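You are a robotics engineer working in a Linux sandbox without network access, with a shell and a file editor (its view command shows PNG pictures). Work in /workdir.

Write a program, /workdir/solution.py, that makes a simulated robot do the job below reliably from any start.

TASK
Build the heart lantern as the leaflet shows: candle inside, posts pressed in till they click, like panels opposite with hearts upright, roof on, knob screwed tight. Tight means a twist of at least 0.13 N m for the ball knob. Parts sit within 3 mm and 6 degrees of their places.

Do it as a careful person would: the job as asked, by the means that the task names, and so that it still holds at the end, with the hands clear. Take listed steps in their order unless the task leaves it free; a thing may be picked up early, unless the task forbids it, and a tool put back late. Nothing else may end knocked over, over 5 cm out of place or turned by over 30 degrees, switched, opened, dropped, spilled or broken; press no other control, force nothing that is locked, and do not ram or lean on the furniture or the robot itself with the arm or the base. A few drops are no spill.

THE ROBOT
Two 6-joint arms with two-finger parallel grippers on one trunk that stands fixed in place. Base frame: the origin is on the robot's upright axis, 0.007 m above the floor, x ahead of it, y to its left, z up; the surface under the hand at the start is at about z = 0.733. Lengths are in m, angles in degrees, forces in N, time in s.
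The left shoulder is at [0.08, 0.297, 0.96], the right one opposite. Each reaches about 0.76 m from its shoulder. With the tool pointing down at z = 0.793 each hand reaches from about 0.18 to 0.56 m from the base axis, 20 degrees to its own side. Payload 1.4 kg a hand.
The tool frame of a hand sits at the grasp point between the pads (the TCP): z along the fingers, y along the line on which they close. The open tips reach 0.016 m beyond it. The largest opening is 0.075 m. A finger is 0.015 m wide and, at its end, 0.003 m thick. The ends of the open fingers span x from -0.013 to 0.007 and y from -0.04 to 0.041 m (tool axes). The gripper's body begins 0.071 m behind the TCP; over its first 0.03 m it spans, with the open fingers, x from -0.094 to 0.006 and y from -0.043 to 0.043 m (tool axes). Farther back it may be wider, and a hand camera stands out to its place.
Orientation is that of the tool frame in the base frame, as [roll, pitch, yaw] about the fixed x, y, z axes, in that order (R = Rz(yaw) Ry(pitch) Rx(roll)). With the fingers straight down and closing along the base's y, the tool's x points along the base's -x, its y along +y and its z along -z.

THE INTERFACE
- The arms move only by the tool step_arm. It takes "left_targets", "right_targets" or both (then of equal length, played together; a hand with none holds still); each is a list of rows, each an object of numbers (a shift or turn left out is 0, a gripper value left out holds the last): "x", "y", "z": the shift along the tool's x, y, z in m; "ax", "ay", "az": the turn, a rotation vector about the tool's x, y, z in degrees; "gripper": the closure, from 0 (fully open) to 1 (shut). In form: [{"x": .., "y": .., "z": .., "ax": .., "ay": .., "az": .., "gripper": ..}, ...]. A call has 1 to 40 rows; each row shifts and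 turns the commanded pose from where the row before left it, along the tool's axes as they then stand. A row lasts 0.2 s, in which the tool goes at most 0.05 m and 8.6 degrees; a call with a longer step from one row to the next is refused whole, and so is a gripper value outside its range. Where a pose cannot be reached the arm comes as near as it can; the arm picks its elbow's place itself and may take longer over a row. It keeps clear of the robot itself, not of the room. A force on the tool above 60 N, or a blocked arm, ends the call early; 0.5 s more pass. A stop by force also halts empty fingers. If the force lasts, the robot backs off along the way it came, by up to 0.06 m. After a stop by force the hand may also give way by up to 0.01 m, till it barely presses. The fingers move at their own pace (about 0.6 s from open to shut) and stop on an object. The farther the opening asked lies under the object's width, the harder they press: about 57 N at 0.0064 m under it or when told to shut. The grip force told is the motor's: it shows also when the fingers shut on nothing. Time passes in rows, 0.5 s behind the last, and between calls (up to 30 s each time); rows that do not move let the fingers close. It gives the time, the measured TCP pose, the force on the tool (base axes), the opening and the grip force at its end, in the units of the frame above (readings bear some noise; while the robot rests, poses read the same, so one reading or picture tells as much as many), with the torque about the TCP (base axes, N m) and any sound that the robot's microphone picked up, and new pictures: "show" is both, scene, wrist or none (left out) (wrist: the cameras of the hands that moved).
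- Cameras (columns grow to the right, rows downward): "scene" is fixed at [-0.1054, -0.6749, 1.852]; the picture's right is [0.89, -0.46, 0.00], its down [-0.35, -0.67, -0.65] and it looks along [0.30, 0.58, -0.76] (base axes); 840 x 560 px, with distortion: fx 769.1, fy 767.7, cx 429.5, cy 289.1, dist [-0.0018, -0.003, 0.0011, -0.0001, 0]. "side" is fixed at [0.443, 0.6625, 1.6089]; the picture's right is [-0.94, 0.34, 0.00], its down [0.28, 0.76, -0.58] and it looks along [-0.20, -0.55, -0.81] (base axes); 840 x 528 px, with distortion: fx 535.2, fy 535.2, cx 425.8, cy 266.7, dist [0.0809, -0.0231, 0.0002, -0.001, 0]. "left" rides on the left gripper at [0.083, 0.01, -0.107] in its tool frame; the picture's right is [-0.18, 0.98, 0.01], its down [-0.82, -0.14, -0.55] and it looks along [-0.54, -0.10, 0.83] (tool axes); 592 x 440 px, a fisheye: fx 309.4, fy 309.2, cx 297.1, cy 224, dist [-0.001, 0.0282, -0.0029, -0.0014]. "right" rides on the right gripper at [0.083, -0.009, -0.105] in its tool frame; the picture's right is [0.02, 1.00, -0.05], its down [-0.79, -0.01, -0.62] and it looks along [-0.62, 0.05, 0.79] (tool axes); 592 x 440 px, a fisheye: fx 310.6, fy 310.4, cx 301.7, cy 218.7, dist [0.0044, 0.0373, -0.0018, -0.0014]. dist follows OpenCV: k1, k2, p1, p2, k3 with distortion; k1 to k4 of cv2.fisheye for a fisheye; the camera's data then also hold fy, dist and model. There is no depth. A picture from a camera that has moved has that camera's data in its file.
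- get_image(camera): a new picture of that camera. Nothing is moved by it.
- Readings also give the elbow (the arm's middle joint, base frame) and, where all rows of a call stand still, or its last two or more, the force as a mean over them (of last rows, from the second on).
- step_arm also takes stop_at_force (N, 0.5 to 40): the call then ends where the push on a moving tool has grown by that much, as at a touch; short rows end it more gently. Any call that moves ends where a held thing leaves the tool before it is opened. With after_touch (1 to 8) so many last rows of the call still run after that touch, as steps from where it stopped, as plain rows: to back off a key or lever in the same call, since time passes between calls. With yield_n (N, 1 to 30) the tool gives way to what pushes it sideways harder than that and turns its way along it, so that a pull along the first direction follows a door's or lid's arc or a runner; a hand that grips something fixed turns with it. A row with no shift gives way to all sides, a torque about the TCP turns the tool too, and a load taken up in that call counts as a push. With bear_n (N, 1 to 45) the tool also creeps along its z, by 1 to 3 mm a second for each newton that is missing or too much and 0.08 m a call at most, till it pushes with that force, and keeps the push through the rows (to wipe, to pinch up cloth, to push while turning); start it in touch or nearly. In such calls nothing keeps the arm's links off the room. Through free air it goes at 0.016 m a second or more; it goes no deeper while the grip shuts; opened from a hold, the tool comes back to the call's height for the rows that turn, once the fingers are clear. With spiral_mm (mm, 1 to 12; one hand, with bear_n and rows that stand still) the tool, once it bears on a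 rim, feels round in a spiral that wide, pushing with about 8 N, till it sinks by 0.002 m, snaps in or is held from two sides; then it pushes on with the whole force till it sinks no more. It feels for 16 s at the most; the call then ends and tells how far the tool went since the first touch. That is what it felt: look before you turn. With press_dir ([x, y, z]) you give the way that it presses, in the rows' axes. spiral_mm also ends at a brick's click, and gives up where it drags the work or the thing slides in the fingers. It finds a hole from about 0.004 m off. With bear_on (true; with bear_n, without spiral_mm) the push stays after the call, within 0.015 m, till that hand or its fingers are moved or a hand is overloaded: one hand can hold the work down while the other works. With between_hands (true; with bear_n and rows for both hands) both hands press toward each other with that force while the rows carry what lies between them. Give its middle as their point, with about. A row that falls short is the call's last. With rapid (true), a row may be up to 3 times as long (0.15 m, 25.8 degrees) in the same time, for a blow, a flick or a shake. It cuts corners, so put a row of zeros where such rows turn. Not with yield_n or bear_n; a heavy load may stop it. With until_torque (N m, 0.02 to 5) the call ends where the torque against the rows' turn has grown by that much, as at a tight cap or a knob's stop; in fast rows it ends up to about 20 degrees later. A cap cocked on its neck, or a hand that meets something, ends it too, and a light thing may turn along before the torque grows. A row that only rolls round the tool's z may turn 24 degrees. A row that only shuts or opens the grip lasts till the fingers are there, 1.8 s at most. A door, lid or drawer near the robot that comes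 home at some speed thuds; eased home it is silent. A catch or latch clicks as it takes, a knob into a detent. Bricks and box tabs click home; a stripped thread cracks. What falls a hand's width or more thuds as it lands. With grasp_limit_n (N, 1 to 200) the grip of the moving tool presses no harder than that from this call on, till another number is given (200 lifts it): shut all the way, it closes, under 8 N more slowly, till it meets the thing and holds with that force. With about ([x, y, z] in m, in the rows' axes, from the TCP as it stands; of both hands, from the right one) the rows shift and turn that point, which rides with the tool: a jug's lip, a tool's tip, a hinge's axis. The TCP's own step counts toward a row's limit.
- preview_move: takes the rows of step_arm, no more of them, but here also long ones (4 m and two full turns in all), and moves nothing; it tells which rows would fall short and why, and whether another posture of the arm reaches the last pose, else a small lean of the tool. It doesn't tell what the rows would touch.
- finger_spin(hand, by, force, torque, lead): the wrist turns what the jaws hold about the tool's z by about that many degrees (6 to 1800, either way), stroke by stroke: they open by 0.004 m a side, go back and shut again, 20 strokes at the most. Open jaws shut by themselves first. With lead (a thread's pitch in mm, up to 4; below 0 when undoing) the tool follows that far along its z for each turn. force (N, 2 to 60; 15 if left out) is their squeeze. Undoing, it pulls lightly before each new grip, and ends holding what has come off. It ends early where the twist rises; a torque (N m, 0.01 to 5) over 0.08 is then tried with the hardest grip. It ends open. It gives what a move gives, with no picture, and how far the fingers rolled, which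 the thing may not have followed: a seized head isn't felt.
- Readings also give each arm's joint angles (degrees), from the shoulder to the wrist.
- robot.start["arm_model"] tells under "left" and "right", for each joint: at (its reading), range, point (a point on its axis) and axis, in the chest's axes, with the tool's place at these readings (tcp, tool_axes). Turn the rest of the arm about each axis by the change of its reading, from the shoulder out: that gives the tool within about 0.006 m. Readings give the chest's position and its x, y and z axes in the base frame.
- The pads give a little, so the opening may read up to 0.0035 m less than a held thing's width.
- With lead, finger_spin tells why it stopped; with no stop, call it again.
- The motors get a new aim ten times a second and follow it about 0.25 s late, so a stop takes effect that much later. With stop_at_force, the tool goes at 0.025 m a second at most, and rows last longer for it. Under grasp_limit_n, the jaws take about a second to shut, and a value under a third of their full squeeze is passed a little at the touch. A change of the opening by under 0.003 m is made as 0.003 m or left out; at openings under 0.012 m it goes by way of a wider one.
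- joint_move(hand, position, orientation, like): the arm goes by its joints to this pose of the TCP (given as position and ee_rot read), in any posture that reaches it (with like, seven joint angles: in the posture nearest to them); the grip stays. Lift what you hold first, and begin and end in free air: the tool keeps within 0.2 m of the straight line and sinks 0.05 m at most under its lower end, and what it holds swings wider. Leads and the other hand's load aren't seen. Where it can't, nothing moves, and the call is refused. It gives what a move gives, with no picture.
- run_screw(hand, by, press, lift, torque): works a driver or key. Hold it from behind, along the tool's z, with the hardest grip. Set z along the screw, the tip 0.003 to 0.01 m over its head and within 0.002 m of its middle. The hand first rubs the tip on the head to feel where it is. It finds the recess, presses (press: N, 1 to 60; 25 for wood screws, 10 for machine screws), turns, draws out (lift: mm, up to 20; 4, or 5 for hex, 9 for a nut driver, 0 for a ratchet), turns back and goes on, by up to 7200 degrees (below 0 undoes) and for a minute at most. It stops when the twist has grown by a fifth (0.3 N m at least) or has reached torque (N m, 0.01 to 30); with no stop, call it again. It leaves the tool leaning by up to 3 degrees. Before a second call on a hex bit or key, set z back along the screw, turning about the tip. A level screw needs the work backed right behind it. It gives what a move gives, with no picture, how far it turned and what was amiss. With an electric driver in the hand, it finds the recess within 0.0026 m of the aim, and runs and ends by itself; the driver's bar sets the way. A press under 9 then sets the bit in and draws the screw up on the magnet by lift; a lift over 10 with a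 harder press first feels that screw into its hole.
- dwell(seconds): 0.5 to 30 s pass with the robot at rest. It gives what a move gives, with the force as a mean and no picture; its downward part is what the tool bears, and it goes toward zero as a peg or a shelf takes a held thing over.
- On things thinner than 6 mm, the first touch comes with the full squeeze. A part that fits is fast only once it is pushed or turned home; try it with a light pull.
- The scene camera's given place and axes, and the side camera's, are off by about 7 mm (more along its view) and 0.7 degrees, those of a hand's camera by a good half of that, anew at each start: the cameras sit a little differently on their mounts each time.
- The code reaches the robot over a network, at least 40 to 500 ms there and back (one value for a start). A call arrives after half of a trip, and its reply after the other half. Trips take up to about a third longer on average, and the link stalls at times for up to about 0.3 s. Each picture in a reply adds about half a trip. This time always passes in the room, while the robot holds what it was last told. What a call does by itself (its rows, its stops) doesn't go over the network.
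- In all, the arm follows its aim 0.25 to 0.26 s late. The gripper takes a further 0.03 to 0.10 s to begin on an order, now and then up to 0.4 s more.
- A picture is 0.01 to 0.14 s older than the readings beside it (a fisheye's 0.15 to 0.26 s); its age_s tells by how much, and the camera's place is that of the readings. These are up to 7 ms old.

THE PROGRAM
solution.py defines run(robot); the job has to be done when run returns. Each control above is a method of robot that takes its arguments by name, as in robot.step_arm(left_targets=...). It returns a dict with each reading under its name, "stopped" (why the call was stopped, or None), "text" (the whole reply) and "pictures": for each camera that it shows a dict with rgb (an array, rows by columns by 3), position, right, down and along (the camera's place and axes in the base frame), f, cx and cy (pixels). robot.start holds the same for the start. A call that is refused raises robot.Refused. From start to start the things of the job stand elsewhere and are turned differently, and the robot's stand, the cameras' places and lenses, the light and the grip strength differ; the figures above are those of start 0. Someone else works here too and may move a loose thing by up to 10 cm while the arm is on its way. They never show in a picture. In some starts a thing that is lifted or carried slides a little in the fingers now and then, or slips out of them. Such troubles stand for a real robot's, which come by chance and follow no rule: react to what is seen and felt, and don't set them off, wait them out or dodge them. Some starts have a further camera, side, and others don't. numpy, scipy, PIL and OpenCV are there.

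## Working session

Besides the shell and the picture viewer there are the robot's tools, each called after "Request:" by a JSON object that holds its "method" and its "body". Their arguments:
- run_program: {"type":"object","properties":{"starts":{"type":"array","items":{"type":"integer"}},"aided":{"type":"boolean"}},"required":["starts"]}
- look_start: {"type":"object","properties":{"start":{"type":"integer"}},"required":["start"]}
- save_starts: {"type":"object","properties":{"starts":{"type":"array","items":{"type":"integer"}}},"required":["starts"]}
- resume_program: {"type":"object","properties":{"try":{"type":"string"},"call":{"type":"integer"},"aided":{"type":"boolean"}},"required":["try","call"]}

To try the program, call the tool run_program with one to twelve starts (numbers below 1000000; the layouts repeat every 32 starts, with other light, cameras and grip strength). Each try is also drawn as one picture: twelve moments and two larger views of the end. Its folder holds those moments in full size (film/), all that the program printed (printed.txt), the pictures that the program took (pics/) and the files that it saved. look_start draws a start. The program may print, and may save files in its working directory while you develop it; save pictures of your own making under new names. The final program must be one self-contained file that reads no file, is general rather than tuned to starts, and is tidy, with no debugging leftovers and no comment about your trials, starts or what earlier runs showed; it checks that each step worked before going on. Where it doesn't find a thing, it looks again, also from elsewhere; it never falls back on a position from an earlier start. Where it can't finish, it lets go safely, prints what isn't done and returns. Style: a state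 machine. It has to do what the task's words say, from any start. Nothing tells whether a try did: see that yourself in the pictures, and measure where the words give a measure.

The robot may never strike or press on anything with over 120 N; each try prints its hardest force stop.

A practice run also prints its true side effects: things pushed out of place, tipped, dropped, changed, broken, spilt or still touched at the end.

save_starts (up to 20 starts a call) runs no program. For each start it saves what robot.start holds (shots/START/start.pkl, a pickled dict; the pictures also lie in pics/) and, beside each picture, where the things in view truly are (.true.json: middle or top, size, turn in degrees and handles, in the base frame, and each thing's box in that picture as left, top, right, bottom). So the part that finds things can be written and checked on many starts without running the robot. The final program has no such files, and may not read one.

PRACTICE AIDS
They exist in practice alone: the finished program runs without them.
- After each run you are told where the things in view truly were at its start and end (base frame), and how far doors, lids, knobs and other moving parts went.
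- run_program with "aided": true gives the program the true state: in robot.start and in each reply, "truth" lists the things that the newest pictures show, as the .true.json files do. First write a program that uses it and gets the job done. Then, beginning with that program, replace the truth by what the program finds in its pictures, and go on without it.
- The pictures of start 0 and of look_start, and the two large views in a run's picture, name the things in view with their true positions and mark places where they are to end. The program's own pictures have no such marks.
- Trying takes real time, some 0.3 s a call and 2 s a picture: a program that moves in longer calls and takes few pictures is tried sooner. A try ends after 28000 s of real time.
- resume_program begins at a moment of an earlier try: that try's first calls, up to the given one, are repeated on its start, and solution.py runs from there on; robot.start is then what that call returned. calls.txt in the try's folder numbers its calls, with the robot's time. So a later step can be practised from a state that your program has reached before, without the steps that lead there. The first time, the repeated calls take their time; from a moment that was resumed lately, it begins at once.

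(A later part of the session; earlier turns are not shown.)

```bash
cd /workdir && cat src/65_plan.py
```

```text
# ---------------------------------------------------------------- planning

ORDER = ((CANDLE,), (POST,), PANELS, (ROOF,), (KNOB,))
HOVER = 0.025
WALL_TOP = BASE_TOP - TENON + POST_TOP
FIRST_STROKE = 60  # degrees by which the knob is turned onto its thread before it is let go
HOPELESS = -10.0  # the merit of a step that cannot be made; an easy one has about 0
DETOUR = 1.2  # the merit that setting a thing down on the way has to gain


class Handling:
    """How a kind of part is held and where it goes, in mm.

    grip: the height on the part at which the pads hold it; pad: the x and z of that point in tool
    axes; width: what the fingers close on; slack: how much wider they open; hover: how far over its
    grasp the hand is clear of the part; clear: the lift that frees it from where it stands;
    tilts: how far the hand may lean on it, back and forward; seat: its first place in the base;
    count: its places, each a quarter turn on; depth: how far it slides into them; foot: the half
    size of what enters first; push: the force in N with which it may have to be pressed there;
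    shortfalls: by how much less the fingers may reach over it where room is scarce.
    """

    def __init__(self, grip, pad, width, slack, hover, clear, tilts, seat=(0, 0, 0), count=1, depth=0, foot=(0, 0),
                 push=0, shortfalls=(0,)):
        self.grip, self.pad, self.width, self.slack, self.hover, self.clear = grip, pad, width, slack, hover, clear
        self.seat, self.count, self.depth, self.foot, self.push = seat, count, depth, foot, push
        self.tilts, self.shortfalls = grid(np.arange(tilts[0], tilts[1] + 1, 5), shortfalls).T

    def opening(self, scale):
        return min((self.width * scale + self.slack) * MM, FULL_GAP)


HANDLING = {
    BASE: Handling(RING_TOP - 1.5, (0.5, 13), 2 * RING_RADIUS, 20, 35, 20, (-15, 35), foot=(BASE_HALF, BASE_HALF)),
    CANDLE: Handling(42, (-3, 3), 44, 20, 68, 25, (-180, 175), (0, 0, BASE_TOP + 1), 1, 6, (16, 16),
                     shortfalls=(0, 14)),
    POST: Handling(118, (-1, 0), 20, 18, 45, 30, (-120, 120), (SOCKET_SPAN, SOCKET_SPAN, BASE_TOP - TENON), 4, TENON,
                   (6, 6), push=21),
    PINK_PANEL: Handling(106, (0, 0), 4, 16, 42, 40, (-60, 60), (0, SOCKET_SPAN, BASE_TOP), 4, WALL_TOP - BASE_TOP, (44, 2)),
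    ROOF: Handling(54, (-2, 6), 36, 22, 45, 25, (-20, 45), (0, 0, WALL_TOP - SKIRT), 1, SKIRT, (66, 66)),
    KNOB: Handling(KNOB_MIDDLE, (-2.5, 7.5), 30, 18, 42, 25, (-180, 175), (0, 0, WALL_TOP - SKIRT + THREAD_TOP), 1,
                   STUD_TOP - THREAD_TOP, (8, 8)),
}
HANDLING[GREY_PANEL] = HANDLING[PINK_PANEL]
# A post that slides in the pads before it clicks is held with its top against the palm.
PALM = Handling(POST_TOP, (-14, -63), 20, 20, 95, 0, (5, 45), push=51)


def like_turns(shape):
    """The turns about a part's axis that leave it looking the same."""
    return turned(Z, np.arange(0, 360, shape.period or 15))


class Place:
    """Where a part is to go: a numbered seat (its pose counts from the base), or a spot on the table."""

    def __init__(self, frame, depth=0.0, seat=None):
        self.frame, self.depth, self.seat = frame, depth, seat


class Step:
    """One part's way to a place; grasp is the tool's pose on the part."""

    def __init__(self, world, part, arm, grasp, place, merit, handling):
        self.handling, self.taken = handling, False
        self.world, self.part, self.arm, self.grasp, self.place, self.merit = world, part, arm, grasp, place, merit
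        self.width, self.opening = handling.width * world.scale * MM, handling.opening(world.scale)
        self.hover, self.clear = handling.hover * MM, (handling.clear + handling.depth * (part.holder is world.base)) * MM
        self.corners = grid((1, -1), (1, -1), (0,)) * (*handling.foot, 0) * world.scale * MM

    def source(self, height=0.0):
        """The tool's pose this high over its grasp. A post is turned square to its socket, where it would jam askew."""
        part = self.part
        skew = (heading(part.pose) + 45) % 90 - 45 if part.shape is POST and part.holder else 0
        return raised(self.world.place(part) @ turned(Z, -skew) @ self.grasp, height)

    def goal(self, height=0.0):
        """The part's pose when it is this high over its place."""
        return raised(self.world.locate(self.place), height)

    def tool(self, height=0.0):
        """The tool's pose that takes the held part there."""
        return self.goal(height) @ inverse(self.part.pose)


class Planner:
    """Chooses arms, grasps and places that can be reached with room to spare."""

    def __init__(self, world, mover):
        self.world, self.mover = world, mover

    def grasps(self, part, handling):
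        """The tool's poses on a part, by turn and tilt. A part that is held keeps its grasp."""
        x, z = handling.pad
        pads = (X * x + np.outer(z + handling.shortfalls, Z)) * MM
        grasps = pose(Z * handling.grip * self.world.scale * MM) @ pointing(0, handling.tilts) @ pose(-pads)
        if part.holder in self.world.arms and handling is not PALM:
            grasps[:] = inverse(part.pose)
        return like_turns(part.shape)[:, None] @ grasps

    def ease(self, part, frame, rise=0.0, boxes=(), handling=None):
        """By arm, turn and tilt: how easily a hand holds the part at this pose, and gets clear above it."""
        world, handling = self.world, handling or HANDLING[part.shape]
        grasps = self.grasps(part, handling)
        tools, middle = (frame @ grasps).reshape(-1, 4, 4), (frame @ pose(Z * handling.grip * MM))[:3, 3]
        boxes = self.mover.obstacles(but=[part]) + list(boxes)
        eases = np.full((2, len(tools)), HOPELESS)
        for ease, arm in zip(eases, world.arms):
            balls = arm.hand_balls(handling.opening(world.scale))
            balls = balls[balls[:, 2] < (handling.pad[1] - 8) * MM] if part.shape in (BASE, KNOB) else balls
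            alive = np.flatnonzero((lean(tools) > 115) & (arm.solve(tools)[1] > -12))
            ease[alive] = 0
            for tool in self.mover.unreached:
                ease[alive] -= 1.5 * (length(offset(tool, tools) * (25, 25, 5, 6, 6, 6))[alive] < 1)
            for height in (max(handling.hover * MM, rise + HOVER), 0):
                if len(alive):
                    lifted = raised(tools[alive], height)
                    angles, margins = arm.solve(world.reading_for(arm, lifted, rounds=1))
                    room, within = np.zeros(len(alive)), margins > 2
                    room[within] = self.mover.room(arm, angles[within], balls, boxes, lifted[within])
                    here = -np.maximum(1 - margins / 12, 0) ** 2 - 2 * np.maximum(1 - room / 0.012, 0) ** 2
                    ease[alive] = np.minimum(ease[alive], np.where(room > MM, here, HOPELESS))
                    sights = (lifted @ arm.mount)[:, :3, 3] - middle
                    ease[alive] -= 0.4 * (PLATFORM.depth(middle, sights) < 1) * (room > MM)
                    alive = alive[room > MM]
        return eases.reshape(2, *grasps.shape[:2])

    def pick_ease(self, part, boxes=()):
        """The same where the part is now."""
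        world, handling = self.world, HANDLING[part.shape]
        if part.holder not in world.arms:
            return self.ease(part, world.place(part), handling.depth * MM * (part.holder is world.base), boxes)
        eases = np.full((2, *self.grasps(part, handling).shape[:2]), HOPELESS)
        eases[world.arms.index(part.holder), 0] = 0
        return eases

    def place_ease(self, part, place, boxes=(), handling=None):
        """The same at a place, with the turning or pressing that is to be done there."""
        frame, handling = self.world.locate(place), handling or HANDLING[part.shape]
        eases = self.ease(part, frame, place.depth, boxes, handling)
        if place.seat is not None and part.shape is KNOB:
            strokes = np.minimum.accumulate([np.roll(eases, count, 1) for count in range(10)])
            return strokes[FIRST_STROKE // 15] + 0.1 * strokes.mean(0)
        if place.seat is not None and handling.push:
            tools = frame @ self.grasps(part, handling)
            for arm, ease in zip(self.world.arms, eases):
                alive = ease > HOPELESS
                for share in (0.55, 0.7, 0.85, 1) if alive.any() else ():
                    ease[alive] -= 0.015 * handling.push * ~self.mover.bearable(arm, tools[alive], share * handling.push)
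            if handling is not PALM:
                eases += 2 * max(self.place_ease(part, Place(place.frame, 0, place.seat), boxes, PALM).max(), -3)
        return eases

    def step(self, part, pick, place, ease, handling=None):
        """The best step for a part, given how easily it is picked and how easily it is placed."""
        handling = handling or HANDLING[part.shape]
        merits = pick.max(1) + ease.max(1) - np.minimum(((handling.tilts - 15) / 60) ** 2, 1) - handling.shortfalls / 25
        side, tilt = np.unravel_index(merits.argmax(), merits.shape)
        first, second = pick[side, :, tilt].argmax(), ease[side, :, tilt].argmax()
        place = Place(place.frame @ like_turns(part.shape)[second - first], place.depth, place.seat)
        return Step(self.world, part, self.world.arms[side], self.grasps(part, handling)[first, tilt], place,
                    max(merits.max(), HOPELESS), handling)

    def palm_step(self, post):
        place = Place(post.pose, 0, post.seat)
        ease = self.place_ease(post, place, handling=PALM) - PALM.tilts / 200
        step = self.step(post, ease, place, ease, PALM)
        if step.merit == HOPELESS:
            raise Setback("no arm can press the post with its palm")
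        say('PLAN palm', step.arm.name, 'seat', place.seat, 'tilt', round(180 - lean(step.grasp)), round(step.merit, 2))
        return step

    def seats(self, shape):
        handling, size = HANDLING[shape], self.world.scale * MM
        return [Place(turned(Z, 90 * seat) @ pose(np.multiply(handling.seat, size)), handling.depth * size, seat)
                for seat in range(handling.count)]

    def free_seats(self, parts):
        return [place for place in self.seats(parts[0].shape) if all(part.seat != place.seat for part in parts)]

    def schemes(self, parts, picks, crowded=False):
        """Each way to share out the free seats among the loose parts, like parts opposite, as a list of steps.

        If crowded, each seat is rated as if it were the last one to be filled.
        """
        world, places, steps = self.world, self.free_seats(parts), {}
        loose = [part for part in parts if part.seat is None]
        for place in places:
            boxes = [box for other in places if crowded and other is not place
                     for box in world.part_boxes(loose[0], world.locate(other))]
            ease = self.place_ease(loose[0], place, boxes)
            steps.update({(part, place.seat): self.step(part, picks[part], place, ease) for part in loose})
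        for seats in itertools.permutations(place.seat for place in places):
            shapes = {part.seat: part.shape for part in parts} | {seat: part.shape for part, seat in zip(loose, seats)}
            if all(shapes[seat] is shapes[(seat + 2) % len(parts)] for seat in seats):
                yield [steps[pair] for pair in zip(loose, seats)]

    def free_spots(self, part, radius, count):
        """Spots on the board near the robot, some way apart, where a part of this radius has room."""
        world = self.world
        spots = TABLE + Z * world.level
        inside = world.board.half[:2] - np.abs(carry(world.board.inward, spots)[:, :2])
        spots = spots[(inside.min(1) > radius) & (spots[:, 0] > 0.2 + radius)]
        room = np.min([box.distance(spots * (1, 1, 0) + Z * box.frame[2, 3]) for other in world.known() if other is not part
                       for box in world.part_boxes(other, world.place(other))[:1]], 0) - radius
        spots, room = spots[room > 0.025], room[room > 0.025]
        chosen = []
        for spot in spots[np.argsort(length(spots[:, :2] - (0.35, 0.05)) - 2 * np.minimum(room, 0.07))]:
            if len(chosen) < count and all(length(spot - other) > 0.06 for other in chosen):
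                chosen.append(spot)
        return chosen

    def prospects(self, picks):
        """The summed merit of all steps, with the base where it is now taken to be."""
        total = 0
        for shapes in ORDER:
            parts = self.world.kind(*shapes)
            if parts[0] not in picks:
                continue
            merit = max(sum(step.merit for step in scheme) for scheme in self.schemes(parts, picks, crowded=POST in shapes))
            if len(parts) == 1 and merit < -DETOUR:
                merit = max(merit, self.place_ease(parts[0], self.seats(shapes[0])[0]).max() - DETOUR)
            total += merit
        return total

    def base_step(self):
        """A step that takes the empty base to where it is much easier to build on, or None."""
        world, base = self.world, self.world.base
        picks = {part: self.pick_ease(part) for part in world.known() if part.shape in HANDLING}
        stand, best, best_merit = base.pose, None, self.prospects(picks) + 2 * DETOUR
        say('PROSPECTS', round(best_merit - 2 * DETOUR, 1))
        for spot in self.free_spots(base, 1.2 * BASE_HALF * world.scale * MM, 5):
            for yaw in (0, 22.5, 45, 67.5):
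                place = Place(pose(spot) @ turned(Z, yaw))
                if best_merit < -DETOUR:
                    step = self.step(base, picks[base], place, self.place_ease(base, place))
                    base.pose = place.frame
                    merit = 3 * step.merit + self.prospects(picks)
                    base.pose = stand
                    if merit > best_merit:
                        best, best_merit = step, merit
        say('   best', round(best_merit, 1))
        return best

    def slots(self, part):
        """The places in the rack for this kind of part."""
        rack, size = self.world.rack(part), self.world.scale * MM
        if rack is None:
            return []
        pitch, floor, depth = (60, 9, TENON) if part.shape is POST else (55, 8, 20)
        frames = rack.pose @ pose(grid(np.arange(-1.5, 2) * pitch, (0,), (floor,)) * size) @ turned(Z, 90)
        return [Place(frame, depth * size) for frame in frames]

    def urgency(self, part):
        """First comes a part that is held, then one astray on the base, then a panel that a jolt would topple."""
        if part.holder in (*self.world.arms, self.world.base):
            return 100 if part.holder is self.world.base else 200
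        frame = self.world.place(part)
        return 2 * (part.shape in PANELS and all(length((slot.frame - frame)[:3, 3]) > 0.015 for slot in self.slots(part)))

    def resting_places(self, part):
        """Where a part can be set down to be taken anew."""
        if part.shape in RACKS:
            others = [other for other in self.world.known() if other not in (part, self.world.rack(part))]
            return [slot for slot in self.slots(part)
                    if all(length((slot.frame - self.world.place(other))[:3, 3]) > 0.02 for other in others)]
        radius = 0.095 if part.shape in (BASE, ROOF) else 0.035
        return [Place(pose(spot) @ turned(Z, yaw)) for spot in self.free_spots(part, radius, 8)
                for yaw in range(0, part.shape.period or 1, 30)]

    def detour(self, part, seat, least_merit, boxes=()):
        """The best step to a resting place from which the part gets to its seat, if both together have that merit."""
        best, pick, final = None, self.pick_ease(part), self.place_ease(part, seat)
        for place in self.resting_places(part):
            ease = self.place_ease(part, place, boxes)
            step = self.step(part, pick, place, ease)
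            merit = step.merit + self.step(part, ease, place, final).merit
            if merit > least_merit:
                best, least_merit = step, merit
        return best

    def opening_step(self, base_may_move):
        """A step that readies the table before the building begins, or None.

        The base goes to a better spot if there is one, and before that the roof or the knob comes
        out of a corner that the lantern would close off.
        """
        world, size = self.world, self.world.scale * MM
        base_step = self.base_step() if base_may_move else None
        stand = base_step.goal() if base_step else world.base.pose
        lantern = [Box(stand, np.multiply((-60, -60, 0), size), np.multiply((60, 60, WALL_TOP), size))]
        for part in world.kind(ROOF, KNOB):
            seat, = self.seats(part.shape)
            if part.pose is not None and (later := self.pick_ease(part, lantern).max()) < -DETOUR:
                if step := self.detour(part, Place(stand @ seat.frame), later + DETOUR / 2, lantern):
                    say('PLAN', part.shape.name, step.arm.name, 'seat', None, 'tilt', round(180 - lean(step.grasp)), round(step.merit, 2))
                    return step
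            lantern += world.part_boxes(part, stand @ seat.frame)
        return base_step

    def parking_step(self, part):
        """A step that sets a held part down out of the way, or None."""
        steps = [self.step(part, self.pick_ease(part), place, self.place_ease(part, place))
                 for place in self.resting_places(part)]
        return max((step for step in steps if step.merit > HOPELESS), key=lambda step: step.merit, default=None)

    def stroke(self, knob):
        """The arm, and the tool's poses on the knob, for the longest easy clockwise stroke."""
        ease, tilts = self.ease(knob, self.world.place(knob)), HANDLING[KNOB].tilts
        runs = np.minimum.accumulate([np.roll(ease, count, 1) for count in range(13)])
        merits = runs + np.log(np.arange(13) + 0.01)[:, None, None, None] - np.abs(tilts - 11) / 10
        count, side, first, tilt = np.unravel_index(merits.argmax(), merits.shape)
        say('STROKE', side, 15 * count, tilts[tilt], runs[count, side, first, tilt])
        return self.world.arms[side], self.grasps(knob, HANDLING[KNOB])[first, tilt], 15 * count

    def next_step(self, parts):
        """The easiest next step for parts of one kind, such that the others can follow."""
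        picks = {part: self.pick_ease(part) for part in parts if part.seat is None}
        options = []
        for now, last in zip(self.schemes(parts, picks), self.schemes(parts, picks, crowded=len(picks) > 1)):
            total = sum(step.merit for step in now + last)
            options += [(total + step.merit - late.merit + self.urgency(step.part)
                         + HOPELESS * (step.merit == HOPELESS), step) for step, late in zip(now, last)]
        best = max(options, key=lambda option: option[0])[1]
        part = best.part
        if best.merit < -DETOUR:
            best = self.detour(part, best.place, best.merit + DETOUR) or best
        if best.merit == HOPELESS:
            raise Setback(f"no arm can bring the {part.shape.name} to its place")
        say('PLAN', part.shape.name, best.arm.name, 'seat', best.place.seat, 'tilt', round(180 - lean(best.grasp)), round(best.merit, 2))
        return best
```

```bash
cd /workdir && cat src/70_job.py
```

```text
# ---------------------------------------------------------------- the job

# Where the left hand surveys the table from (the right one mirrors it): x, y, z, heading, tilt, roll.
LOOKOUTS = ((0.26, 0.30, 1.00, 0, 4, 0), (0.33, 0.42, 0.99, -40, 22, 15), (0.46, 0.30, 0.99, -15, 22, -25),
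            (0.44, 0.16, 0.98, -60, 20, 35), (0.36, 0.03, 1.00, -35, 18, -30), (0.24, 0.06, 0.98, 10, 8, -35),
            (0.27, 0.17, 1.03, -35, 12, 0), (0.27, 0.30, 1.00, -40, 28, 0))
LOOKOUT_SCATTER = (0.03, 0.04, 0.01, 15, 5, 15)
# Twists as the wrist reads them, its friction included (N m): the knob runs freely below the first; it is
# tight at the last, or where the lantern itself turns under the second.
FREE_TWIST, FIRM_TWIST, TIGHT_TWIST = 0.15, 0.22, 0.31
MOST_SETBACKS, MOST_STEPS = 4, 24
SINK = 2.5 * MM  # a part that sinks this far below the mouth of its place has gone in


class Job:
    """The state machine: each state is a method that does one stage of the work and returns the next state."""

    def __init__(self, robot):
        self.arms = [Arm(name, robot.start) for name in ("left", "right")]
        self.world = World(self.arms)
        self.mover = Mover(robot, self.world)
        self.planner = Planner(self.world, self.mover)
        self.step = self.stroke = None
        self.strokes = self.strained = 0
        self.setbacks = []
        self.handled = []

    def tour(self):
        """Pictures of the whole table from the free hands; after a setback they are taken from elsewhere."""
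        world, moments = self.world, []
        for arm in sorted(self.arms, key=lambda arm: world.load(arm) is None):
            for lookout in () if world.load(arm) else LOOKOUTS:
                x, y, z, yaw, tilt, roll = lookout + RANDOM.uniform(-1, 1, 6) * LOOKOUT_SCATTER * bool(self.setbacks)
                tool = pose((x, y * arm.side, z)) @ pointing(yaw * arm.side, tilt) @ turned(Z, roll * arm.side)
                for height in (0, 0.08):
                    with contextlib.suppress(NoWay):
                        self.mover.travel(arm, raised(tool, height), TRAVEL_ROOM * bool(world.known()))
                        moments.append(self.mover.snapshot(arm))
                        break
            self.mover.rest(arm)
        return moments

    def review(self, moments):
        """Finds anew what is not where it was; a part lost on its way to a seat is looked for there first."""
        world, step = self.world, self.step
        world.confirm(moments)
        part = step.part if step and step.taken and step.place.seat is not None else None
        if part and part.pose is None:
            world.find_on_base(part, moments, step.goal(np.arange(-6 * MM, step.place.depth + 6 * MM, 3 * MM)))
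        world.find_loose(moments)
        if part and part.holder is world.base:
            self.check_seat()

    def look(self, *parts):
        """Looks with both hand cameras; the parts and what they stand on have to be about where they were."""
        watched = {}
        for part in [part.holder for part in parts if isinstance(part.holder, Part)] + list(parts):
            turns = part.shape is not KNOB
            if part.holder in self.arms:
                watched[part] = spread((1, 0.1, 1), np.multiply((0.1, 1, 0.1), turns), -part.pose[:3, 3])
            elif part.shape in CARRIERS:
                watched[part] = spread((1.5, 1.5, 0.1), (0.01, 0.01, 1))
            else:
                watched[part] = spread((0.5 if part.holder else 1) * np.array([1, 1, 0.5]),
                                       (part.shape.wobble, part.shape.wobble, 1.5 * turns))
        missing = self.world.update(self.mover.snapshot(*self.arms), watched)
        if missing:
            raise Setback(f"the {missing[0].shape.name} is not where it was")

    def look_at_work(self):
        self.look(*[self.world.base] * (self.step.place.seat is not None), self.step.part)

    def holds(self, arm, part):
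        return -2.8 < arm.gap / MM - HANDLING[part.shape].width * self.world.scale < 2

    def shut(self, arm, part):
        self.mover.grip(arm, 0)
        say('   gap', arm.gap, round(HANDLING[part.shape].width * self.world.scale, 1), ROBOT.last[arm.name+'_finger_force'])
        if not self.holds(arm, part):
            raise Setback(f"the fingers did not close on the {part.shape.name}")

    def check_seat(self):
        """The step's part counts as seated only if it is seen to lie in its place."""
        part, place = self.step.part, self.step.place
        middle = pose(Z * HANDLING[part.shape].grip * MM / 2)
        miss = offset(place.frame @ middle, part.pose @ middle)
        if part.shape is KNOB:
            miss[2] = max(miss[2], 0)
        say('   SITS', mmdeg(miss))
        sits = length(miss[:3]) < 2.7 * MM and length(miss[3:5 + bool(part.shape.period)]) < 5.5 * DEG
        part.seat = place.seat if sits or part.clicked() else None

    def undone(self):
        return [part for shapes in ORDER for part in self.world.kind(*shapes) if part.seat is None or not part.fast]

    # -- states

    def survey(self):
        world, moments = self.world, self.tour()
        if world.board is None:
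            for arm in self.arms:
                calibrate_camera(arm, [moment.pictures[0] for moment in moments if moment.pictures[0].arm is arm])
            world.calibrate(moments)
            world.find_loose(moments)
        else:
            self.review(moments)
        say('SURVEY', round(self.world.scale, 3), [(p.shape.name, round(p.score, 2)) for p in self.world.parts[1:] if np.isscalar(p.score) and p.score < .5])
        return self.choose

    def choose(self):
        world, planner, undone = self.world, self.planner, self.undone()
        held = world.load(self.arms[0]) or world.load(self.arms[1])
        if not undone:
            return self.finish
        if len(self.setbacks) > MOST_SETBACKS or len(self.handled) > MOST_STEPS:
            self.step = held and planner.parking_step(held)
            return self.line_up if self.step else self.finish
        for part in undone:
            if part.pose is None and (part.shape is not KNOB or part is undone[0]):
                raise Setback(f"the {part.shape.name} is not in sight")
        slack = next((part for part in undone if part.seat is not None), None)
        if held and self.step.place.seat is None:
            return self.line_up
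        if slack and slack.shape is KNOB:
            return self.set_on
        step = planner.palm_step(slack) if slack else None
        if undone[0].shape is CANDLE and not held:
            step = planner.opening_step(world.base not in self.handled)
        shapes, = (shapes for shapes in ORDER if (held or undone[0]).shape in shapes)
        self.step = step or planner.next_step(world.kind(*shapes))
        self.handled.append(self.step.part)
        return self.line_up if held else self.reach

    def reach(self):
        step, mover = self.step, self.mover
        mover.text = ""
        mover.grip(step.arm, step.opening)
        mover.travel(step.arm, step.source(step.hover))
        self.look(step.part)
        return self.take

    def take(self):
        step, mover, world = self.step, self.mover, self.world
        arm, part = step.arm, step.part
        mover.approach(arm, step.source(step.hover), 2 * MM)
        for _ in range(3):
            mover.approach(arm, step.source(), 1.2 * MM)
            self.look(part)
            slip = offset(pose(), inverse(world.hand(arm)) @ step.source())
            say('   slip', mmdeg(slip).round(1))
            if length(slip[:3] * (0.6, 1, 0.6)) < 2 * MM:
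                break
        self.shut(arm, part)
        step.taken = True
        if step.handling is PALM:
            return self.press
        held, stand = nudged(pose(), slip * (1, 0, 1, 0, 1, 0)) @ inverse(step.grasp), part.holder
        turns = np.multiply((0.4, 1, 0.5), part.shape is not KNOB)
        world.put(part, held, spread((1, 0.4, 1), turns, -held[:3, 3]), arm)
        if part.shape is POST or stand is world.base:
            mover.slide(part, raised(world.place(part), step.clear))
        else:
            mover.lift(arm, step.clear)
        self.look(*filter(None, (stand, part)))
        return self.line_up

    def line_up(self):
        step, mover = self.step, self.mover
        depth = step.place.depth
        mover.travel(step.arm, step.tool(depth + HOVER))
        tools = step.tool(np.array([depth + HOVER, 0, depth]))
        if step.part.shape is KNOB:
            tools = np.r_[step.goal() @ turned(Z, (-30, -FIRST_STROKE)) @ inverse(step.part.pose), tools]
        mover.watch(step.arm, carry(step.goal(depth), step.corners), tools)
        self.look_at_work()
        mover.approach(step.arm, step.tool(depth + 8 * MM), 1.5 * MM, step.part.pose[:3, 3])
        self.look_at_work()
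        return self.insert

    def insert(self):
        step, mover = self.step, self.mover
        part, depth, aside = step.part, step.place.depth, np.zeros(3)
        for attempt in itertools.count(1) if depth else ():
            mover.slide(part, pose(aside) @ step.goal(depth - SINK), LIGHT_TOUCH)
            miss = offset(step.goal(depth), self.world.place(part))
            say('   PECK', mmdeg(miss).round(1))
            if miss[2] < -SINK:
                break
            aside[:2] -= 0.4 * miss[:2]
            mover.slide(part, step.goal(depth + 8 * MM))
            if attempt == 8:
                raise Setback(f"the {part.shape.name} does not go in")
            self.look_at_work()
        mover.slide(part, step.goal(), LIGHT_TOUCH)
        say('   down', mmdeg(offset(step.goal(), self.world.place(part))).round(1))
        if step.place.seat is None:
            return self.release
        return {POST: self.press, KNOB: self.start_thread}.get(part.shape, self.release)

    def press(self):
        step, mover, world = self.step, self.mover, self.world
        arm, other, touch = step.arm, mover.other(step.arm), step.arm.reading
        force = 3
        while ("snap" not in mover.text and force < step.handling.push
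               and mover.bearable(arm, touch, [force + 3], mover.arm_boxes(other, other.angles))):
            mover.follow(arm, world.command_for(arm, touch, force + np.arange(1, 4)))
            force += 3
            say('      ', force, arm.force, mmdeg(offset(touch, arm.reading)).round(1))
        if "snap" not in mover.text and step.handling is PALM:
            mover.shake_along(arm, world.command_for(arm, touch, np.full(10, force - 2)), 0.8)
        say('   pressed', force, 'snap' in mover.text)
        mover.follow(arm, world.command_for(arm, touch, np.arange(force, 2, -3)))
        return self.release

    def start_thread(self):
        step, world = self.step, self.world
        tools = step.goal() @ turned(Z, -np.arange(0, FIRST_STROKE + 1, 3)) @ inverse(step.part.pose)
        self.mover.follow(step.arm, world.command_for(step.arm, world.reading_for(step.arm, tools), 1.5))
        return self.release

    def release(self):
        step, mover, world = self.step, self.mover, self.world
        arm, part = step.arm, step.part
        mover.follow(arm, [arm.reading] * 2)
        frame, seated = world.place(part), step.place.seat is not None
        if part.shape in (BASE, KNOB):
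            frame = pose((*frame[:2, 3], step.goal()[2, 3])) @ turned(Z, heading(frame))
        if seated:
            world.put(part, inverse(world.base.pose) @ frame, spread(1, part.shape is not KNOB), world.base)
        else:
            world.settle(part, frame)
        mover.grip(arm, step.opening)
        mover.lift(arm, step.hover + 0.01)
        part.fast |= part.shape is POST and "snap" in mover.text
        self.look_at_work()
        if seated:
            self.check_seat()
        mover.rest(mover.other(arm))
        mover.rest(arm)
        return self.choose

    def set_on(self):
        knob, = self.world.kind(KNOB)
        arm, grasp, sweep = self.stroke = self.planner.stroke(knob)
        frame, handling = self.world.place(knob), HANDLING[KNOB]
        self.mover.grip(arm, handling.opening(self.world.scale))
        self.mover.travel(arm, raised(frame @ grasp, handling.hover * MM))
        self.mover.watch(arm, carry(frame, compass(4) * 0.015), frame @ turned(Z, np.linspace(-sweep, 0, 7)) @ grasp)
        self.look(*self.world.kind(ROOF, KNOB))
        self.strokes = self.strained = 0
        return self.screw

    def screw(self):
        """One clockwise stroke of the knob, slowly once the twist rises."""
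        mover, world = self.mover, self.world
        (arm, grasp, sweep), (roof, knob) = self.stroke, world.kind(ROOF, KNOB)

        def readings(angles):
            return world.reading_for(arm, world.place(knob) @ turned(Z, -np.asarray(angles)) @ grasp)

        mover.approach(arm, world.place(knob) @ grasp, 1.5 * MM)
        self.look(roof, knob)
        say('   knob on roof', (inverse(roof.pose) @ knob.pose)[:3, 3] / world.scale / MM - Z * ROOF_TOP, 'base', heading(world.base.pose).round(1))
        mover.approach(arm, world.place(knob) @ grasp, 1 * MM)
        self.shut(arm, knob)
        angle, twist, tight, log = 0, 0, False, []
        while angle < sweep and not tight:
            free = twist < FREE_TWIST
            way = np.linspace(angle, min(angle + (15 if free else 3), sweep), 4)
            mover.follow(arm, world.command_for(arm, readings(way[1:]), 1.5 if free else 4))
            angle, twist = way[-1], abs(arm.torque[2])
            self.strained += np.ptp(way) * (twist > FIRM_TWIST and not free)
            tight = twist > TIGHT_TWIST or self.strained > 25
            log.append(f'{arm.torque[2] * 100:.0f}')
        say('   twist', *log)
        mover.follow(arm, [arm.reading] * 2)
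        mover.grip(arm, HANDLING[KNOB].opening(world.scale))
        self.strokes += 1
        if tight:
            return self.inspect
        if self.strokes * sweep > 3600:
            raise Setback("the knob turns but does not tighten")
        mover.follow(arm, readings(np.linspace(angle, 0, int(angle / 6) + 2)))
        return self.screw

    def inspect(self):
        """Looks whether the knob that has stopped turning is down on the roof."""
        mover, world = self.mover, self.world
        arm, (roof, knob) = self.stroke[0], world.kind(ROOF, KNOB)
        mover.lift(arm, HANDLING[KNOB].hover * MM)
        self.look(roof, knob)
        say('   knob on roof', (inverse(roof.pose) @ knob.pose)[:3, 3] / world.scale / MM - Z * ROOF_TOP, 'base', heading(world.base.pose).round(1))
        if (inverse(roof.pose) @ knob.pose)[2, 3] > (ROOF_TOP * world.scale + 3) * MM:
            raise Setback("the knob jams short of the roof")
        knob.fast = True
        mover.rest(mover.other(arm))
        mover.rest(arm)
        return self.choose

    def recover(self):
        """Gets both hands up and clear, so that the table can be surveyed anew."""
        world, mover = self.world, self.mover
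        world.surveyed = False
        for arm in self.arms:
            part = world.load(arm)
            if part and not self.holds(arm, part):
                say('DROPPED', part.shape.name, arm.gap)
                part.forget()
            if not world.load(arm):
                mover.grip(arm, arm.gap + 0.012)
            mover.rise(arm)
        for arm in sorted(self.arms, key=lambda arm: -arm.reading[1, 3] * arm.side):
            mover.rest(arm)
            mover.slacken(arm)
        return self.survey

    def finish(self):
        """Leaves the hands open and clear, and tells what is not done."""
        for arm in self.arms:
            with contextlib.suppress(Setback):
                self.mover.grip(arm, FULL_GAP)
        for part in self.undone():
            print(f"Not done: the {part.shape.name} is not {'in its place' if part.seat is None else 'fast'}.")
        say('FINISH', len(self.undone()))


def run(robot):
    job = Job(robot)
    state = job.survey
    while state:
        try:
            state = state()
        except Setback as setback:
            print(f"Setback: {setback}.")
            job.setbacks.append(setback)
            state = job.recover if len(job.setbacks) <= MOST_SETBACKS + 3 else job.finish
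```

```bash
cd /workdir && cat src/50_world.py
```

```text
# ---------------------------------------------------------------- what is known

KIT = (BASE, CANDLE, *[POST] * 4, *PANELS * 2, ROOF, KNOB, POST_RACK, PANEL_RACK)
TABLE = grid(np.arange(0.13, 0.76, 0.005), np.arange(-0.66, 0.66, 0.005), (0,))
PLATFORM = Box(pose(), (-0.1, -0.41, 0.79), (0.164, 0.41, 0.868))
TORSO = [PLATFORM, Box(pose(), (-0.11, -0.06, 0.8), (0.02, 0.06, 1.7)),
         *(Box(pose((0.08, y, 0)), (0, 0, 0.87), (0.015, 0, 1.06), pad=0.05) for y in (0.297, -0.297))]
ROUGH_LEVEL = 0.748
RECOGNISED = 0.35  # the least likeness of a part that is found
DOUBTFUL, CONFIRMED, SURE = 0.45, 0.55, 0.85  # shares of a part's edges that lie on edges in the pictures


class Part:
    """A thing of the kit. Its pose counts from its holder (an arm's tool, the base or a rack), if any."""

    def __init__(self, shape, columns):
        self.shape, self.columns = shape, columns
        self.forget()

    def forget(self):
        self.pose = self.holder = self.seat = None
        self.fast = self.shape not in (POST, KNOB)  # a post has yet to click, the knob to be tightened

    def clicked(self):
        return self.shape is POST and self.fast


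class Moment:
    """Pictures, and how both arms stood when they were taken."""

    def __init__(self, arms, pictures):
        self.pictures = pictures
        self.angles = {arm: arm.angles for arm in arms}
        self.gaps = {arm: arm.gap for arm in arms}
        self.play = {arm: np.zeros(6) for arm in arms}


class World:
    """One joint estimate of the kit's scale, the arms' errors and the parts' poses."""

    def __init__(self, arms):
        self.arms = arms
        count = len(ERROR_MEAN)
        self.columns = {arm: slice(1 + k * count, 1 + (k + 1) * count) for k, arm in enumerate(arms)}
        first = 1 + 2 * count
        self.parts = [Part(shape, slice(first + 6 * k, first + 6 * k + 6)) for k, shape in enumerate(KIT)]
        self.base = self.parts[0]
        self.scale = 1.0
        self.errors = {arm: ERROR_MEAN.copy() for arm in arms}
        self.first_doubt = np.diag(np.r_[0.06, ERROR_SIZE, ERROR_SIZE, np.full(6 * len(KIT), 0.01)] ** 2)
        self.doubt = self.first_doubt.copy()
        self.level = ROUGH_LEVEL
        self.board = None
        self.fences = []
        self.surveyed = False

    def known(self):
        return [part for part in self.parts if part.pose is not None]

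    def kind(self, *shapes):
        return [part for part in self.parts if part.shape in shapes]

    def rack(self, part):
        """The rack for this kind of part, if there is one and it has been found."""
        return next((rack for rack in self.known() if rack.shape is RACKS.get(part.shape)), None)

    def assembly(self, carrier):
        """The shape of a part together with all that stand on it."""
        shape = copy.deepcopy(carrier.shape)
        for part in self.known():
            if part.holder is carrier:
                shape.include(part.shape, part.pose / (1, 1, 1, self.scale * MM))
        return shape

    def locate(self, place):
        return place.frame if place.seat is None else self.base.pose @ place.frame

    def hand(self, arm, moment=None):
        angles, play = (moment.angles[arm], moment.play[arm]) if moment else (arm.angles, arm.play)
        return arm.true_pose(angles, self.errors[arm], play)

    def place(self, part, moment=None):
        if part.holder in self.arms:
            return self.hand(part.holder, moment) @ part.pose
        return part.holder.pose @ part.pose if part.holder else part.pose

    def reading_for(self, arm, tool, rounds=3):
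        """What the arm has to read for its tool to be truly there."""
        reading = tool
        for _ in range(rounds):
            angles = arm.solve(reading)[0]
            reading = tool @ inverse(arm.true_pose(angles, self.errors[arm], arm.play)) @ arm.forward(angles)
        return reading

    def load(self, arm):
        """The part that the arm holds, or None."""
        return next((part for part in self.parts if part.holder is arm), None)

    def command_for(self, arm, reading, force=0.0):
        """The command under which the soft arm carries its load at this reading and presses down with the force."""
        angles, part = arm.solve(reading)[0], self.load(arm)
        heights = arm.true_pose(angles[..., None, :] + np.eye(7, 6) * 0.01, self.errors[arm])[..., 2, 3]
        sag = (heights[..., 6:] - heights[..., :6]) / (0.01 * DEG) / STIFFNESS
        force = np.asarray(force)[..., None] - (part.shape.weight * self.scale ** 3 if part else 0)
        return reading @ inverse(arm.forward(angles)) @ arm.forward(angles + force * sag)

    def put(self, part, frame, steps, holder=None):
        """Takes a part to be at this pose, whatever was known of it."""
        part.pose, part.holder = frame, holder
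        self.doubt[part.columns] = self.doubt[:, part.columns] = 0
        self.loosen(part, steps)

    def loosen(self, part, steps):
        self.doubt[part.columns, part.columns] += steps @ steps.T + 1e-10 * np.eye(6)

    def part_boxes(self, part, frame):
        size = self.scale * MM
        return [Box(frame, *np.multiply(solid, size), part.shape.pad * size) for solid in part.shape.solids]

    def blockers(self, moment, but=None):
        boxes = [PLATFORM]
        for arm in self.arms:
            boxes += arm.boxes(moment.angles[arm], self.hand(arm, moment), moment.gaps[arm])
        for part in self.known():
            if but is None or but not in (part, part.holder):
                boxes += self.part_boxes(part, self.place(part, moment))
        return boxes

    def views(self, moments, but=None):
        """The moments' pictures, each with its camera's pose and the depth to all known things but one."""
        for moment in moments:
            boxes = self.blockers(moment, but)
            for picture in moment.pictures:
                picture.camera = self.hand(picture.arm, moment) @ picture.arm.mount
                picture.block(boxes)
        return [picture for moment in moments for picture in moment.pictures]

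    def fit(self, moments, reaches=(6, 4, 3, 2, 2), hints=None):
        """Updates the estimate so that the parts' edges fall on those in the pictures.

        Each round looks for edges within its reach, in pixels. With hints (for each picture,
        a pose in its camera's axes) the base is drawn toward those instead.
        Returns for each part the share of its visible edges that agree with the pictures (1 if it is hidden).
        """
        size = len(self.doubt)
        prior = block_diag(np.linalg.inv(self.doubt), np.diag(np.tile(JOINT_PLAY ** -2.0, 2 * len(moments))))
        plays = {key: slice(size + 6 * k, size + 6 * k + 6)
                 for k, key in enumerate(itertools.product(moments, self.arms))}
        moved = np.r_[np.zeros(size), np.concatenate([moment.play[arm] for moment, arm in plays])]
        for reach in reaches:
            curvature, pull = prior.copy(), -prior @ moved
            hits = {part: [] for part in self.parts}
            for moment in moments:
                holders = {arm: self.hand_rates(arm, moment, plays[moment, arm], len(moved)) for arm in self.arms}
                holders[None] = pose(), 0
                holders.update({part: (part.pose, lever(part.pose[:3, 3]) @ np.eye(len(moved))[part.columns])
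                                for part in self.known() if part.shape in CARRIERS})
                for part, rates, misses, weights, chain, agree in self.evidence(moment, holders, reach, hints):
                    curvature += chain.T @ (rates.T * weights @ rates) @ chain
                    pull += chain.T @ (rates.T @ (weights * misses))
                    hits[part].extend(agree)
            step = np.linalg.solve(curvature, pull)
            moved += step
            self.scale += step[0]
            for arm in self.arms:
                self.errors[arm] = self.errors[arm] + step[self.columns[arm]]
            for part in self.known():
                part.pose = nudged(part.pose, step[part.columns])
            for (moment, arm), columns in plays.items():
                moment.play[arm] = moved[columns].copy()
        self.doubt = np.linalg.inv(curvature)[:size, :size]
        self.doubt = (self.doubt + self.doubt.T) / 2
        for part in self.parts:
            if part.holder in hits:
                hits[part.holder] += hits[part]
        self.hits = hits
        return {part: np.mean(agree) if len(agree) >= 10 else 1 for part, agree in hits.items()}

    def hand_rates(self, arm, moment, play_columns, width):
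        """The hand's pose, and its step about the base frame's origin for each unknown."""
        trials = self.errors[arm] + np.r_[np.zeros((1, len(ERROR_MEAN))), np.eye(len(ERROR_MEAN)) * 1e-5]
        tools = arm.true_pose(moment.angles[arm], trials, moment.play[arm])
        rates = np.zeros((6, width))
        rates[:, self.columns[arm]] = lever(tools[0, :3, 3]) @ offset(tools[0], tools[1:]).T / 1e-5
        rates[:, play_columns] = rates[:, self.columns[arm]][:, :6]
        return tools[0], rates

    def visible(self, moment, picture):
        """For each part in sight: which of its edges show, and their points and directions in the camera's axes."""
        camera, lens, parts = self.hand(picture.arm, moment) @ picture.arm.mount, picture.lens, self.known()
        outlines = [outline(part.shape.edges, self.scale, inverse(camera) @ self.place(part, moment)) for part in parts]
        points = np.concatenate([points for points, _, _ in outlines])
        free = free_depth(self.blockers(moment), camera[:3, 3], rotate(camera, unit(points))) > length(points) - 2 * MM
        free = np.split(free & lens.shows(points, lens.pixels(points)), np.cumsum([len(part.shape.edges) for part in parts]))
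        for part, (points, directions, facing), seen in zip(parts, outlines, free):
            seen = seen & facing
            if seen.sum() >= 6:
                yield part, seen, points[seen].astype(float), directions[seen]

    def align(self, moment):
        """Tries each arm's joints a little off their readings, till its picture roughly fits the things on the table."""
        for picture in moment.pictures:
            arm, plays = picture.arm, moment.play[picture.arm][None]
            camera = self.hand(arm, moment) @ arm.mount
            edges = np.vstack([np.zeros((0, 6))] + [np.c_[carry(camera, points), rotate(camera, directions)]
                                                    for part, _, points, directions in self.visible(moment, picture)
                                                    if part.holder not in self.arms])
            if len(edges) < 40:
                continue
            edges = np.float32(edges[::len(edges) // 200 + 1])
            for count in range(5):
                plays = np.r_[plays, np.resize(plays, (150, 6)) + RANDOM.standard_normal((150, 6)) * 0.35 * 0.65 ** count]
                inward = np.float32(inverse(arm.true_pose(moment.angles[arm], self.errors[arm], plays) @ arm.mount))
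                match, seen = picture.edge_match(carry(inward, edges[:, :3]), rotate(inward, edges[:, 3:]))
                scores = (match * seen).sum(1) / (seen.sum(1) + 1) - 0.1 * length(plays)
                plays = plays[np.argsort(-scores)[:8]]
            if scores.max() > 0.4:
                moment.play[arm] = plays[0]
            picture.aligned = scores.max(), length(plays[0])

    def evidence(self, moment, holders, reach, hints):
        """For each part in each picture: its edges' misses, and how they hang on the unknowns."""
        for picture in moment.pictures:
            tool, camera_rates = holders[picture.arm]
            camera, lens = tool @ picture.arm.mount, picture.lens
            for part, seen, points, directions in self.visible(moment, picture):
                parent, parent_rates = holders[part.holder]
                frame = parent @ part.pose
                pixels = lens.pixels(points)
                normals = unit(lens.pixels(points + directions * 1e-4) - pixels)[:, ::-1] * (-1, 1)
                slopes = np.stack([((lens.pixels(points + axis * 1e-5) - pixels) * normals).sum(1) / 1e-5
                                   for axis in camera[:3, :3]], 1)
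                if hints:
                    hinted = lens.pixels(outline(part.shape.edges, 1, hints[picture])[0][seen])
                    misses, contrast = ((hinted - pixels) * normals).sum(1), 4
                else:
                    misses, contrast = picture.nearest_edges(pixels, normals, reach)
                weights = (np.minimum(contrast / 10, 1) ** 2 / (1 + (4 * misses / reach) ** 2)
                           / (0.4 ** 2 + (0.4 * MM * length(slopes)) ** 2))
                arms = rotate(frame, part.shape.edges[seen, :3] * MM)
                growth = (carry(camera, points) - frame[:3, 3]) / self.scale
                rates = np.c_[slopes, np.cross(frame[:3, 3] + arms * self.scale, slopes), (growth * slopes).sum(1)]
                chain = np.r_[parent_rates - camera_rates, np.eye(1, camera_rates.shape[1])]
                chain[:6, part.columns] = lever(frame[:3, 3]) @ np.kron(np.eye(2), parent[:3, :3])
                yield part, rates, misses, weights, chain, (np.abs(misses) < 0.6 + 0.2 * MM * length(slopes)) & (contrast > 2.5)

    def saved(self, moment):
        return self.scale, dict(self.errors), self.doubt.copy(), dict(moment.play), [part.pose for part in self.parts]

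    def restore(self, saved, moment):
        self.scale, self.errors, self.doubt, moment.play, poses = map(copy.copy, saved)
        for part, frame in zip(self.parts, poses):
            part.pose = frame

    def update(self, moment, watched):
        """Takes in new pictures; watched gives, for the parts that matter now, how they may have moved.

        Returns those of them that are not there.
        """
        for arm in self.arms:
            self.doubt[self.columns[arm], self.columns[arm]] += np.diag((0.01 * ERROR_SIZE) ** 2)
        for part in self.known():
            self.loosen(part, watched.get(part, spread((0.2, 0.2, 0.05), (0.01, 0.01, 0.1))))
        self.align(moment)
        before = self.saved(moment)
        agreement = self.fit([moment])
        missing = []
        for part, steps in watched.items():
            part.score = agreement[part], 0
            present = agreement[part] > SURE
            for width in (4, 12):
                if present:
                    break
                frame, fitted = self.place(part, moment), self.saved(moment)
                parent = frame @ inverse(part.pose)
                other, score = search(self.assembly(part), self.scale, frame[None],
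                                      width * np.kron(np.eye(2), parent[:3, :3]) @ steps,
                                      self.views([moment], but=part), rounds=6 + width // 3)
                self.restore(before, moment)
                part.pose = inverse(parent) @ other
                self.loosen(part, width / 2 * steps)
                jumped = self.saved(moment)
                second = self.fit([moment], (4, 3, 2, 2))
                part.score = agreement[part], second[part], score, width
                if second[part] > agreement[part] + 0.05:
                    before, agreement = jumped, second
                else:
                    self.restore(fitted, moment)
                present = agreement[part] > DOUBTFUL and (part.shape in CARRIERS or score > RECOGNISED - 0.1)
            if not present:
                missing.append(part)
        if missing:
            self.restore(before, moment)
        for arm in self.arms:
            arm.play = moment.play[arm]
        if self.base.holder is None:
            self.level = self.base.pose[2, 3]
        return missing

    def calibrate(self, moments):
        """Finds the base in each picture by itself, and from that the arms' errors."""
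        found = {}
        for moment in moments:
            picture, = self.views([moment])
            frame = detect(BASE, 1, TABLE + Z * self.level, [picture], tilt=1.5)[0]
            steps = spread(1.5, 1.5)
            steps[:3, 2] = (frame[:3, 3] - picture.camera[:3, 3]) * 0.04
            frame, score = search(BASE, 1, frame[None], steps, [picture])
            if score > RECOGNISED:
                found[moment] = frame
        if len(found) < 4:
            raise Setback("the base is not in sight")
        frames = np.array(list(found.values()))
        middle = frames[length(frames[:, None, :2, 3] - frames[:, :2, 3]).sum(1).argmin()]
        hints = {}
        for moment, frame in found.items():
            if length(frame[:2, 3] - middle[:2, 3]) < 0.08:
                frame = frame @ turned(Z, 90 * np.round((heading(middle) - heading(frame)) / 90))
                hints[moment.pictures[0]] = inverse(moment.pictures[0].camera) @ frame
        moments = [moment for moment in found if moment.pictures[0] in hints]
        self.put(self.base, pose((*middle[:2, 3], self.level)) @ turned(Z, heading(middle)),
                 spread((40, 40, 10), (0, 0, 10)))
        doubt = self.doubt.copy()
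        self.fit(moments, (400, 100, 30, 10, 10), hints)
        self.doubt = doubt.copy()
        self.fit(moments, (8, 5, 3, 2))
        self.doubt = doubt
        self.level = self.base.pose[2, 3]

    def confirm(self, moments):
        """Forgets the parts that new pictures do not show where they were."""
        for moment in moments:
            self.align(moment)
        for part in self.known():
            if part.holder is None:
                self.loosen(part, spread((2, 2, 0.3), (part.shape.wobble, part.shape.wobble, 1.5)))
        before = self.saved(moments[0])
        agreement = self.fit(moments)
        self.restore(before, moments[0])
        say('CONFIRM', *[f'{p.shape.name[:2]}{"*" * (p.holder is self.base)}{agreement[p] * 100:.0f}' for p in self.known()])
        if self.base.pose is None or (agreement[self.base] < DOUBTFUL and self.base.holder is None):
            self.find_base(moments)
            agreement.update({part: 1 for part in self.parts if part.holder is self.base})
        gone = [part for part in self.parts[1:]
                if part.holder not in self.arms and agreement[part] < (CONFIRMED if part.seat is None else DOUBTFUL / 2)]
        for part in self.parts:
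            if part in gone or part.holder in gone:
                part.forget()

    def find_base(self, moments):
        """Finds the base anew, with all that is built on it."""
        base, shape = self.base, self.assembly(self.base)
        pictures = self.views(moments, but=base)
        found = [detect(shape, self.scale, TABLE + Z * self.level, pictures)]
        if base.pose is not None:
            frame, score = search(shape, self.scale, base.pose[None], spread((8, 8, 1), (0, 0, 4)), pictures, rounds=9)
            found.append((frame, score + 0.02))
        frame, score = max(found, key=lambda pair: pair[1])
        say('BASE', [round(s, 2) for f, s in found], base.pose is not None and mmdeg(offset(base.pose, frame)))
        self.put(base, frame, spread(3, (0.1, 0.1, 2)))

    def find_on_base(self, part, moments, seeds):
        frame, score = search(part.shape, self.scale, seeds, spread(2, 3 * (part.shape is not KNOB)), self.views(moments))
        say('ONBASE', round(score, 2))
        if score > RECOGNISED - 0.05:
            self.put(part, inverse(self.base.pose) @ frame, spread(2, 2 * (part.shape is not KNOB)), self.base)

    def find(self, part, moments, spots=TABLE):
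        """Looks for a part that stands loose on one of the spots; tells whether it is there."""
        spots = spots + Z * (self.level + 8 * MM * (part.shape in RACKS))
        others = [self.part_boxes(other, self.place(other))[0] for other in self.known()
                  if {part.shape, other.shape}.isdisjoint(RACKS.values())]
        for box in others:
            spots = spots[box.distance(spots + Z * 10 * MM) > 8 * MM]
        frame, score = detect(part.shape, self.scale, spots, self.views(moments))
        part.score = score
        middle = self.part_boxes(part, frame)[0].frame[None, :3, 3]
        if score > RECOGNISED - 0.1 * (part.shape in CARRIERS) and all(box.distance(middle) > 3 * MM for box in others):
            tilt = 2.5 * part.shape.wobble
            self.put(part, frame, spread(4, (tilt, tilt, 4)))
        return part.pose is not None

    def find_board(self, moments):
        """The board that the kit lies on, as a flat box whose x points away from the robot."""
        blue = evidence_at("board", TABLE + Z * self.level, self.views(moments)) > 0.5
        mask = np.uint8(blue | (length(TABLE - self.place(self.base)[:3, 3] * (1, 1, 0)) < BASE_HALF * MM))
        mask = cv2.morphologyEx(mask.reshape(len(np.unique(TABLE[:, 0])), -1), cv2.MORPH_OPEN, np.ones((4, 4)))
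        middle, size, angle = cv2.minAreaRect(np.float32(TABLE[mask.ravel() > 0, :2]))
        quarters = round(angle / 90)
        half = np.r_[np.roll(size, quarters), 0] / 2
        self.board = Box(pose((*middle, self.level)) @ turned(Z, angle - 90 * quarters), -half, half)

    def find_loose(self, moments):
        """Finds the board and every part whose place is not known."""
        self.find_board(moments)
        near = TABLE[self.board.distance(TABLE + Z * self.level) < 0.04]
        for part in self.parts:
            if part.pose is None and not self.find(part, moments, near):
                self.find(part, moments)
        self.fit(moments, (6, 5, 4, 3, 2, 2))
        loose = [part for part in self.known() if part.holder is None]
        far = max([self.board.half[0]] + [(self.board.inward @ part.pose)[0, 3] for part in loose]) + 0.06
        self.fences = [Box(self.board.frame @ pose(X * far) @ turned(Y, 36), (0, -0.6, 0), (0.3, 0.6, 0.33))]
        for part in loose:
            self.settle(part, part.pose)
        self.surveyed = True

    def settle(self, part, frame):
        """Takes a part to stand at this pose: on the table, or in its rack and then moving with that."""
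        rack, tilt = self.rack(part), part.shape.wobble
        if rack and self.part_boxes(rack, rack.pose)[0].distance(frame[None, :3, 3]) < 4 * MM:
            self.put(part, inverse(rack.pose) @ frame, spread(1, (tilt, tilt, 2)), rack)
        elif part.holder:
            self.put(part, frame, spread(1, (tilt, tilt, 1)))
        if part is self.base:
            self.level = frame[2, 3]


def calibrate_camera(arm, pictures):
    """Takes the camera's place on the hand, and its white balance, from the wide open fingers."""
    picture = Picture(arm, np.mean([picture.rgb for picture in pictures], 0).astype(np.uint8))
    steps = spread(3, 0.2, arm.mount[:3, 3])
    frame = search(FINGERS, 1, pose(grid(*[np.arange(-9, 10, 1.5) * MM] * 3)), steps / 4, [picture])[0]

    def pixels(numbers, ahead=0.0):
        points = (FINGERS.edges[:, :3] + FINGERS.edges[:, 3:6] * ahead) * MM
        return arm.lens.pixels(carry(inverse(arm.mount) @ nudged(pose(), steps @ numbers), points))

    numbers = np.linalg.solve(steps, offset(pose(), frame))
    for reach in (4, 3, 2, 2):
        here = pixels(numbers)
        normals = unit(pixels(numbers, 0.1) - here)[:, ::-1] * (-1, 1)
        misses, contrast = picture.nearest_edges(here, normals, reach)
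        weights = 3 * np.minimum(contrast / 10, 1) ** 2 / (1 + (4 * misses / reach) ** 2)
        rates = np.array([((pixels(numbers + step) - here) * normals).sum(1) / 0.01 for step in np.eye(6) * 0.01])
        numbers += np.linalg.solve(rates * weights @ rates.T + np.eye(6), rates @ (weights * misses) - numbers)
    arm.mount = inverse(nudged(pose(), steps @ numbers)) @ arm.mount
    backs = grid((8,), (-48, -45, -42, 42, 45, 48), np.arange(-54, -34, 3)) * MM
    arm.lens.white = np.median(picture.sample(picture.tint, carry(inverse(arm.mount), backs))[0], 0)[:2]
```

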